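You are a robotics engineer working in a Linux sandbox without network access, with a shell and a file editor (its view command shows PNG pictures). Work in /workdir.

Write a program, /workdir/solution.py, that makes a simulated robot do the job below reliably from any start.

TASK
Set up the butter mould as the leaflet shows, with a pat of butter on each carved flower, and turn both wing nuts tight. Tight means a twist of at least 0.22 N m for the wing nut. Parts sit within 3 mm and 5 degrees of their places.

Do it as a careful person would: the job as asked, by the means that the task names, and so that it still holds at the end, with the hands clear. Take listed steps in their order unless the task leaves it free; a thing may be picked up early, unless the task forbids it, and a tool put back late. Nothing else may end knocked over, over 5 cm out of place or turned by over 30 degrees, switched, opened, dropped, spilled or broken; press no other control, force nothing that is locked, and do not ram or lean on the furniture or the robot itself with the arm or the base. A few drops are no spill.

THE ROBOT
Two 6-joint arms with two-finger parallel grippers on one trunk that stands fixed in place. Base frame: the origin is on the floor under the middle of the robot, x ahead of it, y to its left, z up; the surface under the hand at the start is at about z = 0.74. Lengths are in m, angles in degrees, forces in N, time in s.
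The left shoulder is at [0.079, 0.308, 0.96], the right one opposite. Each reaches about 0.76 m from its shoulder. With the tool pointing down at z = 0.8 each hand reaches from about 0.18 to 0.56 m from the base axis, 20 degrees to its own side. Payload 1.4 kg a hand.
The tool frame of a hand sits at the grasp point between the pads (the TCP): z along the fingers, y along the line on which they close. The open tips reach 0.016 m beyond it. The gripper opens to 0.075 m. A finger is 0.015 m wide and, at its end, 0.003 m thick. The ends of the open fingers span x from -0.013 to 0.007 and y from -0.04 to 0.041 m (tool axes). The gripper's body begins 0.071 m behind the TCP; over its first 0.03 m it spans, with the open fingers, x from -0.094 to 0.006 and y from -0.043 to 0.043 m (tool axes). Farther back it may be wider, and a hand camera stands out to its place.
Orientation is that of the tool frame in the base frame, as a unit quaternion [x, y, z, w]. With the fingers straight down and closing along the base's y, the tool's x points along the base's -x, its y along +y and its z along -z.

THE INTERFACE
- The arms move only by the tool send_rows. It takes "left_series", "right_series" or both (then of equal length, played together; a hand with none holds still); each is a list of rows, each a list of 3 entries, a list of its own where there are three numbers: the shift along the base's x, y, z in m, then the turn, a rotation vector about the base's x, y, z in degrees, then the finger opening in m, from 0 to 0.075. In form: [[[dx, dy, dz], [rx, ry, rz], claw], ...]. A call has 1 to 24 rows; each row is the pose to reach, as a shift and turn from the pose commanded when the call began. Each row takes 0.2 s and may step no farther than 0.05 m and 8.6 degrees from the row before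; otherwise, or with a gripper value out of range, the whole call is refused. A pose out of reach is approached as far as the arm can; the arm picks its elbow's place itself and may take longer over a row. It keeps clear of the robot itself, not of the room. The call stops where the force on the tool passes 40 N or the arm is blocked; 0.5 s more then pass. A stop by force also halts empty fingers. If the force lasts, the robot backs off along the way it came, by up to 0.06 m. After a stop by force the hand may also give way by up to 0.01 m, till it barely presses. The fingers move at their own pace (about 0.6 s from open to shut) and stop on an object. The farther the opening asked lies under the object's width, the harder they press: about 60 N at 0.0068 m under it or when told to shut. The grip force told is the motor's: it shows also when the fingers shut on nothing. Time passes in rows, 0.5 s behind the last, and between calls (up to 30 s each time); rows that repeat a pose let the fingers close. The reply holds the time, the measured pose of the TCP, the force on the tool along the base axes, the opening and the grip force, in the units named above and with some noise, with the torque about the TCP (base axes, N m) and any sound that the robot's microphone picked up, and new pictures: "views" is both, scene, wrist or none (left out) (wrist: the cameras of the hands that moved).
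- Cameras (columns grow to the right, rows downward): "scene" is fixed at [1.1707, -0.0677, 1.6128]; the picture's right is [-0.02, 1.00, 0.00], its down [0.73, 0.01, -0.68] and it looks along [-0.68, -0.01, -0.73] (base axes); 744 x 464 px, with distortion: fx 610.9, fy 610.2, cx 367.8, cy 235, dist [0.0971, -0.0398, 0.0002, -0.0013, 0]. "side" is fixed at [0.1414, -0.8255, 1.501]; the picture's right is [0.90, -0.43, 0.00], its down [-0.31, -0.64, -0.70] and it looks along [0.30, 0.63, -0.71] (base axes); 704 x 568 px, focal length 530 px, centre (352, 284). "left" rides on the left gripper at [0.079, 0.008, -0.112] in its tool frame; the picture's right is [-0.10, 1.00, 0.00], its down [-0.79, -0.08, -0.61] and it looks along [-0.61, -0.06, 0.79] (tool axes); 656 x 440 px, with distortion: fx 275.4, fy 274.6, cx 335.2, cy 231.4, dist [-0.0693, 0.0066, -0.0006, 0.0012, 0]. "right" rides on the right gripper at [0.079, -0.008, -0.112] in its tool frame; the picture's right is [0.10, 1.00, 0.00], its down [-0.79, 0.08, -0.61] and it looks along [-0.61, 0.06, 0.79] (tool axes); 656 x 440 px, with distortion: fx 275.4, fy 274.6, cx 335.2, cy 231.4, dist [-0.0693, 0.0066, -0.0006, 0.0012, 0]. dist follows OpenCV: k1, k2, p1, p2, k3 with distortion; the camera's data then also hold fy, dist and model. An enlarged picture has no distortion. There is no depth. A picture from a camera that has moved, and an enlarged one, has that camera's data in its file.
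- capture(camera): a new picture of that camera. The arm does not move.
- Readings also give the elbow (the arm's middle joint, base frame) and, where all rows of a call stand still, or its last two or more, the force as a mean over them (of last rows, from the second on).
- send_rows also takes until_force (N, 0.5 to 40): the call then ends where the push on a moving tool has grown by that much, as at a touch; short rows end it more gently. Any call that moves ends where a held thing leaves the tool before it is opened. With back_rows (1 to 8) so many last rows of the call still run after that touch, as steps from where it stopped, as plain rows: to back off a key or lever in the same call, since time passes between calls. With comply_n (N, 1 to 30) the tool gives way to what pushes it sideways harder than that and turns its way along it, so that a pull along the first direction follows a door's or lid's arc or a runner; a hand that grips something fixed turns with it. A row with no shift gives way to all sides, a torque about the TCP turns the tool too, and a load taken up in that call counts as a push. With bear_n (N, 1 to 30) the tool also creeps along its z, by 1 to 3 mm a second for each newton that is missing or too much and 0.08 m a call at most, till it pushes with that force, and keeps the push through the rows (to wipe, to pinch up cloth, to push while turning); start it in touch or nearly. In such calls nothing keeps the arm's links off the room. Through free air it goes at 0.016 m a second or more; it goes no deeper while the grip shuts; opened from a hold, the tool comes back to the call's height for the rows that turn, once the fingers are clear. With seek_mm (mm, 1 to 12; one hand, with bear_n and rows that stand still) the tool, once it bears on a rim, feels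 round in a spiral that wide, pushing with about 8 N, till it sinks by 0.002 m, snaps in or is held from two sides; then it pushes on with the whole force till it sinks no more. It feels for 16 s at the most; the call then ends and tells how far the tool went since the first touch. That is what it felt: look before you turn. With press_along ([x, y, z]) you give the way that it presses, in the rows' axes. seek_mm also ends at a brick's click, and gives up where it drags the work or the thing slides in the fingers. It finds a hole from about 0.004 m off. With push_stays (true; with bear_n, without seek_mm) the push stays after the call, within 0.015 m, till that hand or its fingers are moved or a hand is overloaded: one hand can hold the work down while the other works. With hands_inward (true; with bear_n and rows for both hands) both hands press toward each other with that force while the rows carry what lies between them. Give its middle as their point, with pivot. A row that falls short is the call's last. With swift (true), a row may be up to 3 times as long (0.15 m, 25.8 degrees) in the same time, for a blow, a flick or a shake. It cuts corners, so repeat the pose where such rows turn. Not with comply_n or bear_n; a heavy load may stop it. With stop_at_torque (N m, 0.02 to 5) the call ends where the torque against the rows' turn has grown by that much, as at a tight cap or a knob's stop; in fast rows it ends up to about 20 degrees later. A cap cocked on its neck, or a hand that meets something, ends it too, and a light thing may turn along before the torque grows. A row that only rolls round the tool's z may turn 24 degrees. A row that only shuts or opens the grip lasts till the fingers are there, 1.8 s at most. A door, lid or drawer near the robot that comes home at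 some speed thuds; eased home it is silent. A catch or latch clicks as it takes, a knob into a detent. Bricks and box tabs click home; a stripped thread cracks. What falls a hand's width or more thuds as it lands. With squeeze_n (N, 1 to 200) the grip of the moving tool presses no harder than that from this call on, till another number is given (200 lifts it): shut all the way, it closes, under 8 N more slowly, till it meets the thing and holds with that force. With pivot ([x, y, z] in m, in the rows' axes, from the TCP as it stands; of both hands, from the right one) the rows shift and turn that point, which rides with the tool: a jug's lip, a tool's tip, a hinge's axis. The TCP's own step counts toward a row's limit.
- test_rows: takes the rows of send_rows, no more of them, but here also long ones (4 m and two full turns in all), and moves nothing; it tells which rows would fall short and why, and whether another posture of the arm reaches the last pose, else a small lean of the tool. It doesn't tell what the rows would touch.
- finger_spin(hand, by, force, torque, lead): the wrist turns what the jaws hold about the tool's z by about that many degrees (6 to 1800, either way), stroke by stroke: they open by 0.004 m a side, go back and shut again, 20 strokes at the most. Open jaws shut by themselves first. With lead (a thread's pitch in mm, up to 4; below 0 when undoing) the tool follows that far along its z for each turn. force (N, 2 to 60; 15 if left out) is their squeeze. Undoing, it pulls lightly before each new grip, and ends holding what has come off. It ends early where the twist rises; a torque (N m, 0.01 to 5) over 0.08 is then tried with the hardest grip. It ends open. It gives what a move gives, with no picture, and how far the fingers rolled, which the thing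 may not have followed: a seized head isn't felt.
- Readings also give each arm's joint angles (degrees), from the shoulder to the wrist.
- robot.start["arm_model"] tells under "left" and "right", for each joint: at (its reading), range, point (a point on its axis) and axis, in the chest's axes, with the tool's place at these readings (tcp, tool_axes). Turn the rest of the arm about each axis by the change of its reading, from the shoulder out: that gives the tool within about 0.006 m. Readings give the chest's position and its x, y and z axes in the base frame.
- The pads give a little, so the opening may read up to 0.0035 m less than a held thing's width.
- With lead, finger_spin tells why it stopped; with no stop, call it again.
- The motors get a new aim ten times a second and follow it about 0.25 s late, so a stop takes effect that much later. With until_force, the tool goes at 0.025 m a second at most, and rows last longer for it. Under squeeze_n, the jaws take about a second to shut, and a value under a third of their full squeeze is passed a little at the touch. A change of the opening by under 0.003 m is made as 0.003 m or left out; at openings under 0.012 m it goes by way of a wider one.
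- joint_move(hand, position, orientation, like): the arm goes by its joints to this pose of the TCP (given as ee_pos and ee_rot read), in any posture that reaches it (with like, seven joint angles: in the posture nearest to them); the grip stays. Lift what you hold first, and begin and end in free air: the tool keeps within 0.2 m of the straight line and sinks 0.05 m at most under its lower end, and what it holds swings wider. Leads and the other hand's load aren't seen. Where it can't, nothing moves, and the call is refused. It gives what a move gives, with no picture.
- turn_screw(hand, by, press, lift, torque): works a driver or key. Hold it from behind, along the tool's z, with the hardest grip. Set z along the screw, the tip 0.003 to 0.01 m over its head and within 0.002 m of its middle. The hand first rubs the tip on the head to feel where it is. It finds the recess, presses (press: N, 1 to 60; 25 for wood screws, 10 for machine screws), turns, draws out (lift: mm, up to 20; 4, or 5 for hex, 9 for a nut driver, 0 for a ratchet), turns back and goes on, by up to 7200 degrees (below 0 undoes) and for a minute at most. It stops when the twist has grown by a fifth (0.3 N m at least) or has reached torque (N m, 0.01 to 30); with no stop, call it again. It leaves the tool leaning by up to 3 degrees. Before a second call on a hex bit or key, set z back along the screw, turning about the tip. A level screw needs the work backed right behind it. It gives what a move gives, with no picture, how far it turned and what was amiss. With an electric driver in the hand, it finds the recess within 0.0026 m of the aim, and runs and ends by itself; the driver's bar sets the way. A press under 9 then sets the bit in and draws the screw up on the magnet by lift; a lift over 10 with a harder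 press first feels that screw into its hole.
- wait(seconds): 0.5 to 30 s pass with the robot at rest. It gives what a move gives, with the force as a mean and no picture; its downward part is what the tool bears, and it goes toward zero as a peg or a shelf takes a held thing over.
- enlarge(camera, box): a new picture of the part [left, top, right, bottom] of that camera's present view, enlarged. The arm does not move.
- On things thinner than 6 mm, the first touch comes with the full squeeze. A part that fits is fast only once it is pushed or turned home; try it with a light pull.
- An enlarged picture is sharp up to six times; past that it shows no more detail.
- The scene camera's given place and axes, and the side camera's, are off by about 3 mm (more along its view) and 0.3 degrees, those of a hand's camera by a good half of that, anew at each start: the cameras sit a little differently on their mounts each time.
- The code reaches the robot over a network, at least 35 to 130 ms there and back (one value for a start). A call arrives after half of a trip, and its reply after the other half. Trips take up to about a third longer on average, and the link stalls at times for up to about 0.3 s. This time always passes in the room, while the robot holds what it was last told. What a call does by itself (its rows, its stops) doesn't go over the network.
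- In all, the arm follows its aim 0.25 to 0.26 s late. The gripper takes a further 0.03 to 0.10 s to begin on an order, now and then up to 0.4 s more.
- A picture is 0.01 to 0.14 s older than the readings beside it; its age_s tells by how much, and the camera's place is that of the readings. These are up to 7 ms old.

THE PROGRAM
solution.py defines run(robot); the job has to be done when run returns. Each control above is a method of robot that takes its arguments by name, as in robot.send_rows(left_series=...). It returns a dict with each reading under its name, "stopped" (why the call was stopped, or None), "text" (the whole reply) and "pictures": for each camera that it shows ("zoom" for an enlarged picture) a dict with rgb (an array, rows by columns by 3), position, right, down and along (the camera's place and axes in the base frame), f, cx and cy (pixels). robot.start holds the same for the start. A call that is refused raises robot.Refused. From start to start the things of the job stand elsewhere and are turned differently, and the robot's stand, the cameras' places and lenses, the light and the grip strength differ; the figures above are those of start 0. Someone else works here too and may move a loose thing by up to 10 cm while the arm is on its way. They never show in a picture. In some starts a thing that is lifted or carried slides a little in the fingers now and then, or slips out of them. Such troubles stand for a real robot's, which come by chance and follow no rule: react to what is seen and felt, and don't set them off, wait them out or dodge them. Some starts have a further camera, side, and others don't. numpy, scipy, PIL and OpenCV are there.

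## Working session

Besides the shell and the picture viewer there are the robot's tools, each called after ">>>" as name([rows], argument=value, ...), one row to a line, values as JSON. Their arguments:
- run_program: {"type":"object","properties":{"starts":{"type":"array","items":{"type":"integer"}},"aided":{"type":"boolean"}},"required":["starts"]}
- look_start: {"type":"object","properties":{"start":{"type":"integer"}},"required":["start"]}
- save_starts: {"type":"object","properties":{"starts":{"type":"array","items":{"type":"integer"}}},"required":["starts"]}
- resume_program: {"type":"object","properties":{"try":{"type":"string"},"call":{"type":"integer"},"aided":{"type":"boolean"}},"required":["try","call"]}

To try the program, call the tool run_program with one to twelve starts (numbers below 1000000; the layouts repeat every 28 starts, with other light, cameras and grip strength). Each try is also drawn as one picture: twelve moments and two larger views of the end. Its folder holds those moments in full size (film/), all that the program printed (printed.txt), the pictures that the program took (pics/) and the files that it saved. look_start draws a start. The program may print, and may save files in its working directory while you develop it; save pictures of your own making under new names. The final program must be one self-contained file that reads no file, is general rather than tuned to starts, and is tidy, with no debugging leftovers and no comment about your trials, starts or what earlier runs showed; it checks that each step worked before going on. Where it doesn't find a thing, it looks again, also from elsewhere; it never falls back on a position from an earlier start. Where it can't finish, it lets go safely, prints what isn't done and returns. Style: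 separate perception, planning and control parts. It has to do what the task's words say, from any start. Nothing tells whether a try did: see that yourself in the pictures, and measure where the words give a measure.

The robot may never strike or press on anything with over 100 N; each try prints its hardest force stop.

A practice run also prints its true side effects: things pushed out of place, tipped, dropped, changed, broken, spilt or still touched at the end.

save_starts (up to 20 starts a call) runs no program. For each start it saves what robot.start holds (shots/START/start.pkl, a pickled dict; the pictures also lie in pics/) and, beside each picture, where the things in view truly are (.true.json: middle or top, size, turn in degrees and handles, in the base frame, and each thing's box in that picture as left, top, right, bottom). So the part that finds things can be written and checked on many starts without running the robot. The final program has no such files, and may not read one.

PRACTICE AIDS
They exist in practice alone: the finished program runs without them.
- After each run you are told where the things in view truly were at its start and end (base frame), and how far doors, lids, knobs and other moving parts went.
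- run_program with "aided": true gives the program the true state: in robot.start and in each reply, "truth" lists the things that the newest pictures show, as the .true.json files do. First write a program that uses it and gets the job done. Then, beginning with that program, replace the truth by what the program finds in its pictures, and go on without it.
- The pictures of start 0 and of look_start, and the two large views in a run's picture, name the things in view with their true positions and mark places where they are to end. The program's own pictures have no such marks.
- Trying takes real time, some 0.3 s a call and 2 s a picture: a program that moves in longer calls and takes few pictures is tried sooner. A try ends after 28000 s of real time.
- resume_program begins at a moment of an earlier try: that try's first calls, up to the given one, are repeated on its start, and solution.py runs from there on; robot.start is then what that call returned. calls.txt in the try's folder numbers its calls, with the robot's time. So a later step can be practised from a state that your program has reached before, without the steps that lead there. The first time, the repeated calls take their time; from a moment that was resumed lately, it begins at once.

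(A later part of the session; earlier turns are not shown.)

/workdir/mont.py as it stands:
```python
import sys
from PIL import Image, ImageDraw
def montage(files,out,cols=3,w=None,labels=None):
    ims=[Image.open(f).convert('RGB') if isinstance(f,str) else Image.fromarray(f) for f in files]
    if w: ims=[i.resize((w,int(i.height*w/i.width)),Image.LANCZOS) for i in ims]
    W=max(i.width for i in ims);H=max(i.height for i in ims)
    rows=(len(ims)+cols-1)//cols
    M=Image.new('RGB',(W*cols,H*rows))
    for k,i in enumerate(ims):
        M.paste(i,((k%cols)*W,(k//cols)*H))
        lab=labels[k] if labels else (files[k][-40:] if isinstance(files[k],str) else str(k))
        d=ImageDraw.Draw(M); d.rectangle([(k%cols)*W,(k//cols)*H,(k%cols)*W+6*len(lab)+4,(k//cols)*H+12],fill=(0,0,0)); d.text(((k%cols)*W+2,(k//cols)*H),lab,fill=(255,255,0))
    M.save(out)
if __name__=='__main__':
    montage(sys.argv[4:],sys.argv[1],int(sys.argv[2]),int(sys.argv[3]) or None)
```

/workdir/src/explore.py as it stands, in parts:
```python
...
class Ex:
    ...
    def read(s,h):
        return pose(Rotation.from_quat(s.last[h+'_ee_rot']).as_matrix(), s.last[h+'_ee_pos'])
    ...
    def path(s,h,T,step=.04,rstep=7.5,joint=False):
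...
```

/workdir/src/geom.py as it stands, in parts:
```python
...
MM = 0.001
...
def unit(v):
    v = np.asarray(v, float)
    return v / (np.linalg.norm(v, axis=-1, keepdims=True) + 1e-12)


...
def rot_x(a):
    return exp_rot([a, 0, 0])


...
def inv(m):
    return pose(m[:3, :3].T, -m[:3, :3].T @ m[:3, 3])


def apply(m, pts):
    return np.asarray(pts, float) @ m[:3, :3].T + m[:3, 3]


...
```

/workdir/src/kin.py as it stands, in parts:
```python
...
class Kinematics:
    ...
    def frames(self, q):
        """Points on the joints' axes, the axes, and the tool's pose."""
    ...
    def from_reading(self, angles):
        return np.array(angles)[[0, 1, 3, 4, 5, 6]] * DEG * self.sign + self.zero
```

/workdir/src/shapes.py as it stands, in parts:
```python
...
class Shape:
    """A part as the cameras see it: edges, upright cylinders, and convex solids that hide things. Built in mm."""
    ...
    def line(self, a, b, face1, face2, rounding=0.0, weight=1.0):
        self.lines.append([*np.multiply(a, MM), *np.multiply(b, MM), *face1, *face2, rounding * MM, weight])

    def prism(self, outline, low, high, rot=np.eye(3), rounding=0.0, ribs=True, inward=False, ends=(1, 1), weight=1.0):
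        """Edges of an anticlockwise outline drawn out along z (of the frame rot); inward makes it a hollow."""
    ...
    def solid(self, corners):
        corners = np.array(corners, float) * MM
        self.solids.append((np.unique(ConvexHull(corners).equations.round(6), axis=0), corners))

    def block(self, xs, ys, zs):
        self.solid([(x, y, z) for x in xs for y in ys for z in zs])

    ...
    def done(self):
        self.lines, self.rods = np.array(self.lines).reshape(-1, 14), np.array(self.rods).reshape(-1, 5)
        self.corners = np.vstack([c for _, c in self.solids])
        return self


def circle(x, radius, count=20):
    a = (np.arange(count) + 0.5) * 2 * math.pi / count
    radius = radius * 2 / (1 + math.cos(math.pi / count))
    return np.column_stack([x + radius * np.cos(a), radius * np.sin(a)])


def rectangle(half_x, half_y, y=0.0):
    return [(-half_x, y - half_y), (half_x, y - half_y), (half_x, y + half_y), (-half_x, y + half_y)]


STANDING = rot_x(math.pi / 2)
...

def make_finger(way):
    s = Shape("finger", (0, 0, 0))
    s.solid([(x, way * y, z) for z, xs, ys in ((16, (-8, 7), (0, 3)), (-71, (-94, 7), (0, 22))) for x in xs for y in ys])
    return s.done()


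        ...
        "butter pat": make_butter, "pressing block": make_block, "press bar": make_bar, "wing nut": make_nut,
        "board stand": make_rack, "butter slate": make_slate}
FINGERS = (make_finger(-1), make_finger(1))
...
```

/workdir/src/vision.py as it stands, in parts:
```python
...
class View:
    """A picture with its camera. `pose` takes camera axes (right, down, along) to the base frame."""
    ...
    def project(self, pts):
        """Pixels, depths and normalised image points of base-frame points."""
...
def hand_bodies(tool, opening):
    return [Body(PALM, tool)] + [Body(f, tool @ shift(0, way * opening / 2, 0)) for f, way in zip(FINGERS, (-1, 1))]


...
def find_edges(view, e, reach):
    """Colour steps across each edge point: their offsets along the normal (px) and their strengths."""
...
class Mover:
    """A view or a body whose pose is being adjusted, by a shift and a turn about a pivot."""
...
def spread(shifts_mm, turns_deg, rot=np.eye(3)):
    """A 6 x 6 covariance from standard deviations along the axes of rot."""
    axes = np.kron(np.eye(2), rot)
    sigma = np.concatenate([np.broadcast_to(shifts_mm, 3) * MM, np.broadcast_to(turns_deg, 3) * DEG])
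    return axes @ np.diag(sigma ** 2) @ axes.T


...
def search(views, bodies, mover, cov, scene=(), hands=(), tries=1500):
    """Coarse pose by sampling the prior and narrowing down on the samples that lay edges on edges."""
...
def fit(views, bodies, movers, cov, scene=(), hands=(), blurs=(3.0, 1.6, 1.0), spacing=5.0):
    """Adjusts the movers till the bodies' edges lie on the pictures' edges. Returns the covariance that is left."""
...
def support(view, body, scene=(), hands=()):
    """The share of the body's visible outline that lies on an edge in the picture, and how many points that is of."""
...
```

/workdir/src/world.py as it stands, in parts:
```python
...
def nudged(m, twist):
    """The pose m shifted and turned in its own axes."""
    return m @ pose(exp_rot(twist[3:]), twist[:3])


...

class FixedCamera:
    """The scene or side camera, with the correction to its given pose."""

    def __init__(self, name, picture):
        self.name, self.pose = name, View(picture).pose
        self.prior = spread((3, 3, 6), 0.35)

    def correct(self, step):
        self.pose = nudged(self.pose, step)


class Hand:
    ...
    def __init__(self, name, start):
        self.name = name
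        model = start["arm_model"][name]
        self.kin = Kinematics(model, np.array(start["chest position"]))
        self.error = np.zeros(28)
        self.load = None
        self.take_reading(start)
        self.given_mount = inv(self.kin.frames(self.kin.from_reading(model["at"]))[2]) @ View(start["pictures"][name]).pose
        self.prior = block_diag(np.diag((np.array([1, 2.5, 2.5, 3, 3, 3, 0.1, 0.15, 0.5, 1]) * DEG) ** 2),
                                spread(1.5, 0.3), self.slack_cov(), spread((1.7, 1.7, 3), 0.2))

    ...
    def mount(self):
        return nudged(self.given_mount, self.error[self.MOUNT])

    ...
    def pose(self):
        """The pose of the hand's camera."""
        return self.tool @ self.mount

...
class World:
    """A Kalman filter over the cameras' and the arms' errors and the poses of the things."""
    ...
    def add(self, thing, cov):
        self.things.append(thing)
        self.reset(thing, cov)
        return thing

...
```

View /workdir/v/m.png

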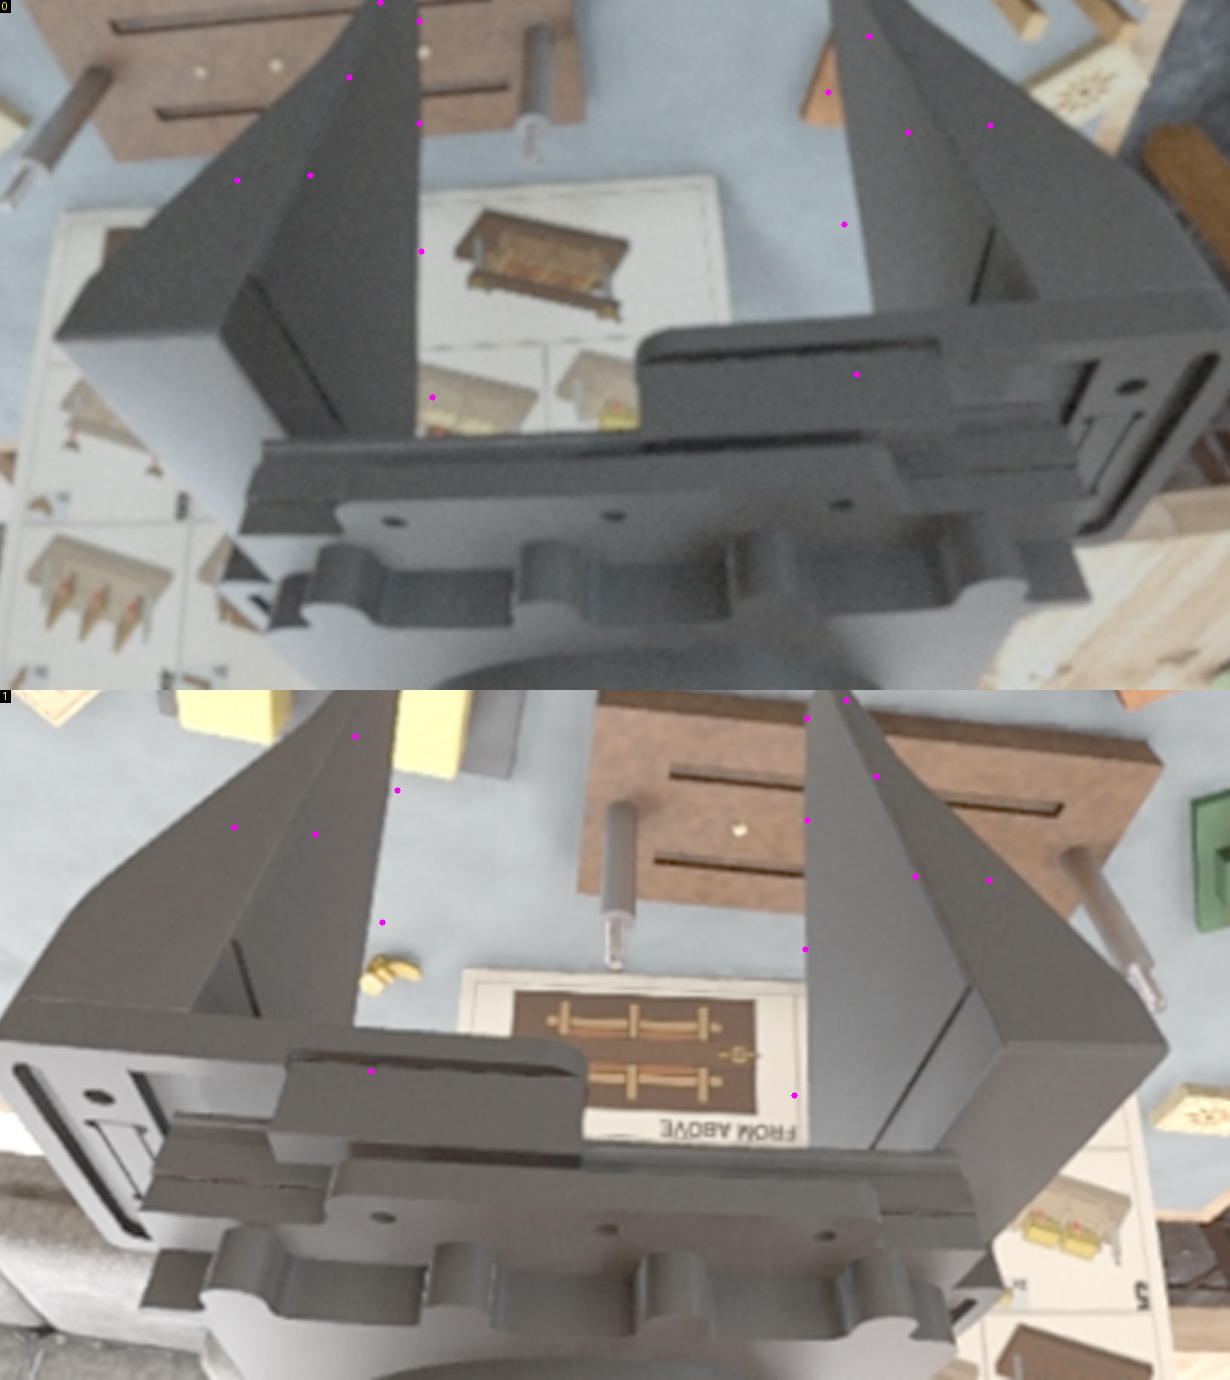

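```bash
cd /workdir; cat > t_fing.py <<'E'
import sys; sys.path.insert(0,'src')
from harness import *
from mont import montage
from scipy.optimize import least_squares
V=[]
for s in range(20):
    st=pickle.load(open(f'shots/{s}/start.pkl','rb')); w=World(st)
    for h,H in w.hands.items():
        v=View(st['pictures'][h]); v.pose=H.mount.copy(); v.nom=v.pose.copy(); v.w=st[h+'_width']*500; V.append(v)
def lines(g,w):
    xb0,xb1,xf0,xf1,t0,t1,zt=g
    L=[]
    for way in(-1,1):
        L.append(((xb0,way*w,zt-3),(xb1,way*w,-25),(0,-way,0),14))
        L.append(((xf0,way*(w+t0),zt-3),(xf1,way*(w+t1),-35),(0,way,0),14))
        L.append(((xf0,way*(w+.5),zt),(xf0,way*(w+t0-1.5),zt),(0,0,1),2))
    return L
def pts(g,w):
    P=[];T=[];O=[]
    for a,b,o,n in lines(g,w):
        a,b=np.array(a),np.array(b)
        P+=list(np.linspace(a,b,n)); T+=[unit(b-a)]*n; O+=[o]*n
    return np.array(P)*MM,np.array(T),np.array(O,float)
g=np.array([-11,-46,7,7,4,17,16.]); X=np.zeros((len(V),6))
sig=np.array([1.7*MM,1.7*MM,3*MM,.2*DEG,.2*DEG,.2*DEG])
for it,blur in enumerate((7,5,3,2,1.5,1,1)):
    obs=[]
    for v,x in zip(V,X):
        v.pose=nudged(v.nom,x*sig); P,T,O=pts(g,v.w); px=v.project(P)[0]
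        al=unit(v.project(P+T*2e-4)[0]-px); n=al[:,::-1]*[1,-1]; n*=np.sign(((v.project(P+O*2e-4)[0]-px)*n).sum(1))[:,None]
        off,stg=find_edges(v,dict(pixel=px,normal=n),int(3*blur))
        k=np.argmax(stg**2*np.exp(-.5*(off/blur)**2),1); i=np.arange(len(k))
        obs.append((px+n*off[i,k][:,None],n,stg[i,k]))
    def res1(g,v,x,o):
        v.pose=nudged(v.nom,x*sig); r=((v.project(pts(g,v.w)[0])[0]-o[0])*o[1]).sum(1)
        return np.concatenate([r*o[2]/np.sqrt(1+(r/blur)**2)*1.5,x])
    def res(p): return np.concatenate([res1(p[:7],v,x,o) for v,x,o in zip(V,p[7:].reshape(-1,6),obs)])
    m=len(res1(g,V[0],X[0],obs[0])); S=np.zeros((m*len(V),7+6*len(V))); S[:,:7]=1
    for i in range(len(V)): S[i*m:(i+1)*m,7+6*i:13+6*i]=1
    r=least_squares(res,np.concatenate([g,X.ravel()]),jac_sparsity=S,max_nfev=8); g=r.x[:7]; X=r.x[7:].reshape(-1,6)
    print(blur,g.round(2),np.median(np.abs(r.fun)).round(3),(X*sig).std(0)[:3]/MM,(X*sig).std(0)[3:]/DEG*10)
ims=[]
for i in (6,37,11,20):
    v=V[i]; v.pose=nudged(v.nom,X[i]*sig); S=6
    im=cv2.resize(v.rgb,None,fx=S,fy=S,interpolation=cv2.INTER_CUBIC); im=(255*(im/255.)**.6).astype(np.uint8)
    for p in v.project(pts(g,v.w)[0])[0]: cv2.circle(im,tuple(((p+.5)*S).astype(int).tolist()),2,(255,0,255),-1)
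    ims.append(im[170*S:260*S,220*S:450*S])
montage(ims[:2],'v/m.png',1)
E
python t_fing.py
```

```text
7 [-14.5 -33.4   8.6   8.7   0.7  13.3  10. ] 0.575 [1.1 1.1 1.5] [0.8 1.3 1.5]
5 [-13.1 -34.    8.3   8.2   0.8  13.3  10.1] 0.34 [1.3 1.1 1.5] [0.5 0.7 0.8]
3 [-12.4 -34.2   7.9   8.1   1.   13.4  10.9] 0.31 [1.3 1.  1.5] [0.4 0.6 0.7]
2 [-12.6 -34.2   8.1   8.    0.8  13.4  10.5] 0.302 [1.3 1.  1.5] [0.4 0.6 0.6]
1.5 [-13.2 -34.2   8.6   8.    0.5  13.5   9.7] 0.293 [1.3 1.  1.5] [0.3 0.6 0.6]
1 [-14.8 -34.1   9.9   7.5  -0.2  14.    7.4] 0.277 [1.3 1.  1.5] [0.3 0.5 0.5]
1 [-17.3 -34.1  11.9   6.7  -1.4  15.1   3.8] 0.264 [1.3 1.  1.5] [0.3 0.6 0.5]
```

View /workdir/v/m.png

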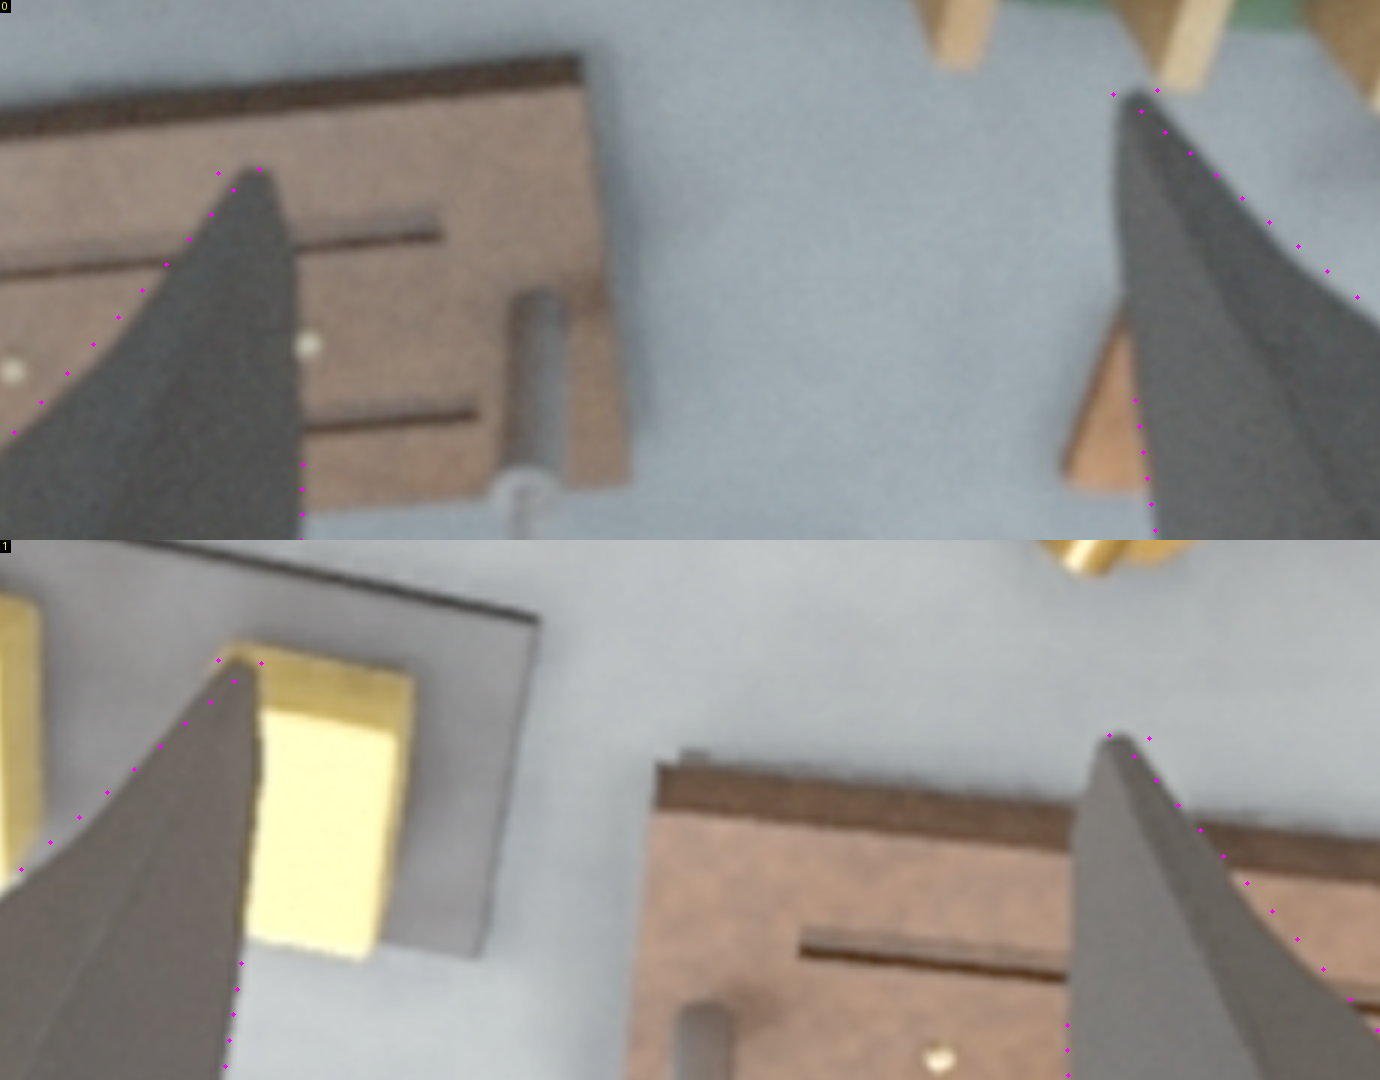

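```bash
cd /workdir; python - <<'E'
s=open('t_fing.py').read()
a=s.index('def lines'); b=s.index('sig=')
s=s[:a]+'''ZB=np.array([15,12,8,3,-3,-12,-24.]); ZF=np.array([12,6,-2,-10,-18,-26,-34.])
def pts(g,w):
    xb,yf,(xf0,xf1,xt)=g[:7],g[7:14],g[14:]
    P=[];T=[];O=[]
    for way in(-1,1):
        back=np.column_stack([np.r_[xt-2.5,xb],np.full(8,way*w),np.r_[16,ZB]])
        front=np.column_stack([np.linspace(xf0,xf1,7),way*(w+yf),ZF])
        for poly,o in((back,(0,-way,0)),(front,(0,way,0))):
            for a,b in zip(poly,poly[1:]):
                for f in(.2,.5,.8): P.append(a+(b-a)*f); T.append(unit(b-a)); O.append(o)
        for y in(.8,1,1.2): P.append((xt,way*(w+y),16)); T.append((0,1,0)); O.append((1,0,0))
    return np.array(P)*MM,np.array(T,float),np.array(O,float)
g=np.array([-6,-10,-13,-17,-21,-27,-34, 2.5,3.2,4,5,7,10,13, 4,6,2.]); X=np.zeros((len(V),6)); g0=g.copy(); N=len(g)
'''+s[b:]
s=s.replace('p[:7]','p[:N]').replace('p[7:]','p[N:]').replace(',7+6*len(V))',',N+6*len(V))').replace('S[:,:7]','S[:,:N]').replace('7+6*i:13+6*i','N+6*i:N+6+6*i').replace('r.x[:7]','r.x[:N]').replace('r.x[7:]','r.x[N:]').replace('*1.5,x])','*1.5,x,(g-g0)/60])').replace('(7,5,3,2,1.5,1,1)','(7,5,3,2,1.5,1,.7)')
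open('t_fing.py','w').write(s)
E
time python t_fing.py
```

```text
7 [ -5.8  -8.3 -11.9 -16.5 -20.3 -25.9 -33.5   3.2   4.    5.1   6.    8.   11.1  13.9   5.9   8.1   4.8] 0.177 [1.3 1.1 1.6] [1.1 0.9 2.4]
5 [ -6.   -8.4 -12.2 -16.5 -20.5 -26.2 -33.7   2.8   3.6   4.9   5.9   8.1  11.4  14.3   6.3   7.8   5. ] 0.119 [1.3 1.1 1.6] [0.5 0.8 1.3]
3 [ -5.9  -8.4 -12.1 -16.5 -20.6 -26.3 -33.8   2.8   3.7   4.9   6.    8.2  11.5  14.4   6.2   7.7   5. ] 0.095 [1.3 1.1 1.6] [0.5 0.7 1.1]
2 [ -5.8  -8.4 -12.1 -16.5 -20.7 -26.4 -33.9   2.9   3.7   5.    6.    8.3  11.6  14.6   6.2   7.6   5. ] 0.087 [1.3 1.1 1.6] [0.4 0.7 1. ]
1.5 [ -5.8  -8.5 -12.  -16.5 -20.7 -26.4 -34.    2.9   3.8   5.    6.1   8.4  11.7  14.7   6.1   7.5   5. ] 0.085 [1.3 1.1 1.5] [0.4 0.6 1. ]
1 [ -5.8  -8.5 -12.  -16.6 -20.8 -26.4 -34.    2.9   3.8   5.1   6.1   8.5  11.8  14.8   6.    7.3   5. ] 0.082 [1.3 1.1 1.5] [0.4 0.6 0.9]
0.7 [ -5.7  -8.5 -12.1 -16.6 -20.8 -26.5 -34.1   3.    3.9   5.1   6.2   8.7  12.   15.    6.    7.2   5. ] 0.077 [1.3 1.1 1.5] [0.4 0.6 0.8]
real	0m35.341s
user	0m34.662s
sys	0m0.864s
```

View /workdir/v/m.png

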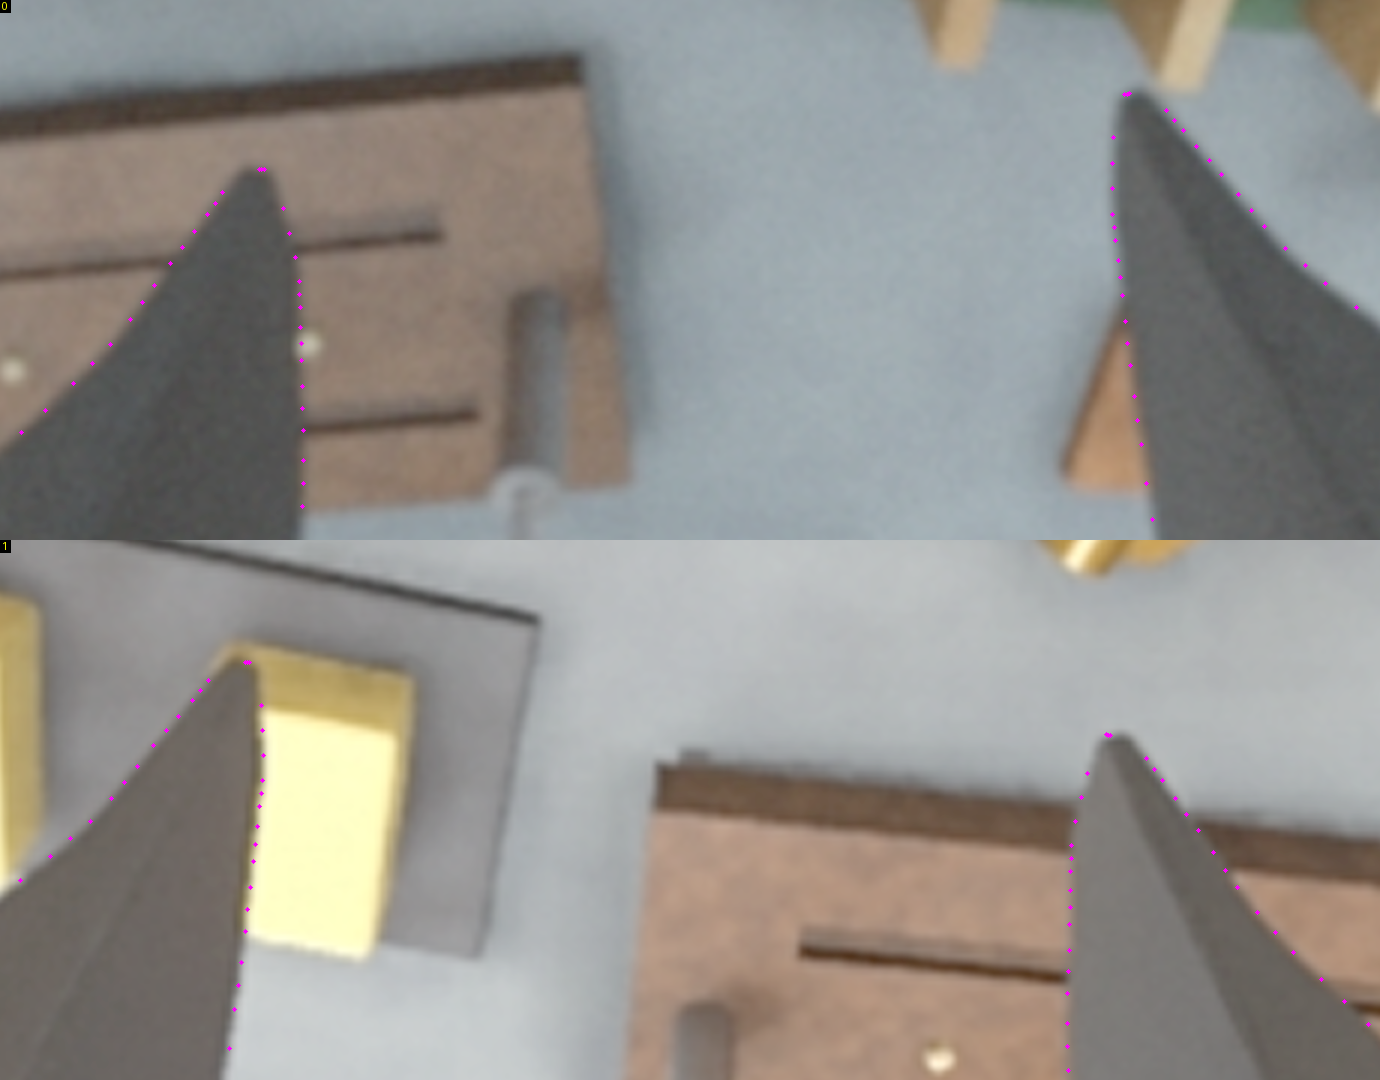

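```bash
cd /workdir; python - <<'E'
s=open('src/shapes.py').read()
a=s.index('def make_finger'); b=s.index('MAKE =')
s=s[:a]+'''def make_leaflet():
    s = Shape("leaflet", (420, 193, 265))
    slope, front = math.radians(30), -94
    tilt = rot_x(-slope)
    s.prism([(-210, 0), (210, 0), (210, 304), (-210, 304)], -1.5, 1.5, tilt @ STANDING)
    s.lines = [[*np.add(row[:3], [0, front * MM, 0]), *np.add(row[3:6], [0, front * MM, 0]), *row[6:]] for row in s.lines]
    for low in range(0, 304, 38):
        s.solid([tilt @ (x, y, z) + (0, front, 0) for x in (-210, 210) for y in (-1.5, 1.5) for z in (low, low + 38)])
    s.prism(rectangle(210, 96), 0, 2, ribs=False, ends=(0, 1))
    s.block((-210, 210), (-96, 96), (0, 2))
    return s.done()


FINGER_BACK = np.array([(2.5, 16), (-5.7, 15), (-8.5, 12), (-12.1, 8), (-16.6, 3), (-20.8, -3), (-26.5, -12), (-34.1, -24),
                        (-56, -40), (-80, -45), (-94, -50), (-94, -70)])
FINGER_FRONT = np.array([(6.0, 3.0, 12), (6.2, 3.9, 6), (6.4, 5.1, -2), (6.6, 6.2, -10), (6.8, 8.7, -18), (7.0, 12, -26),
                         (7.2, 15, -34), (7.2, 26, -52), (7.2, 26, -70)])


def make_finger(way):
    s = Shape("finger", (0, 0, 0))
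    back = [(x, 0, z) for x, z in FINGER_BACK]
    front = [(x, way * y, z) for x, y, z in FINGER_FRONT]
    for a, b in zip(back[:7], back[1:]):
        s.line(a, b, (0, -way, 0), (-0.7, 0, 0.7))
    for a, b in zip(front[:6], front[1:]):
        s.line(a, b, (1, 0, 0), (0, way, 0))
    s.line((5, 0, 16), (5, way * 2, 16), (1, 0, 0), (0, 0, 1), weight=3)
    s.solid([(5, 0, 16), (5, way * 2, 16), (6.6, 0, -12), (-26, way * 6, -12), *back[1:7], *front[:4]])
    s.solid([(6.6, 0, -12), (7.2, 0, -70), (-26, way * 6, -12), (-70, way * 26, -60), (-70, 0, -60), back[6], *front[3:]])
    return s.done()


def make_palm():
    s = Shape("palm", (0, 0, 0))
    s.block((-94, 7), (-55, 55), (-105, -55))
    s.block((-76, -12), (-32, 32), (-190, -105))
    return s.done()


'''+s[b:]
s=s.replace('"butter slate": make_slate}','"butter slate": make_slate, "leaflet": make_leaflet}')
open('src/shapes.py','w').write(s)

s=open('src/world.py').read()
s=s.replace('''        self.given_mount = inv(self.kin.frames(self.kin.from_reading(model["at"]))[2]) @ View(start["pictures"][name]).pose
''','''        view = View(start["pictures"][name])
        view.pose = inv(self.kin.frames(self.kin.from_reading(model["at"]))[2]) @ view.pose
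        self.given_mount, mount_cov = locate_by_fingers(view, self.width)
''').replace("spread((1.7, 1.7, 3), 0.2))","mount_cov)")
s=s.replace('''class FixedCamera:''','''def locate_by_fingers(view, opening):
    """The pose of a hand's camera in the tool frame, from the outline of the fingers, and its covariance."""
    fingers = hand_bodies(np.eye(4), opening)[1:]
    mover = Mover(view, view.pose[:3, 3])
    prior = spread(1.6, 0.15)
    search([view], fingers, mover, prior, tries=600)
    left = fit([view], fingers, [mover], prior, blurs=(2.0, 1.2, 0.8), spacing=2.0)
    axes = np.kron(np.eye(2), view.pose[:3, :3])
    return view.pose, axes.T @ left @ axes + spread(0.2, 0.02)


class FixedCamera:''')
open('src/world.py','w').write(s)
E
cat > t_fing2.py <<'E'
import sys; sys.path.insert(0,'src')
from harness import *
R=[]
for s in range(20):
    st=pickle.load(open(f'shots/{s}/start.pkl','rb')); w=World(st)
    for h,H in w.hands.items():
        v=View(st['pictures'][h]); nom=inv(H.kin.frames(H.kin.from_reading(st['arm_model'][h]['at']))[2])@v.pose
        v.pose=H.mount; F=hand_bodies(np.eye(4),H.width)[1:]
        tip=apply(inv(nom),[0,0,.01]); d=apply(H.mount,tip)-[0,0,.01]
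        R.append([*d/MM,*[support(v,f)[0] for f in F],*np.sqrt(np.diag(H.prior)[22:25])/MM])
R=np.array(R); np.set_printoptions(precision=2); print(R.mean(0),R.std(0),R.min(0),R.max(0),sep='\n')
E
time python t_fing2.py
```

```text
[-0.29 -0.1   0.68  0.99  0.96  0.42  0.36  0.3 ]
[1.24 1.49 1.45 0.02 0.06 0.   0.01 0.01]
[-2.7  -2.65 -3.19  0.93  0.71  0.41  0.35  0.29]
[2.75 3.52 3.7  1.   1.   0.43 0.38 0.34]
real	0m2.887s
user	0m2.841s
sys	0m0.212s
```

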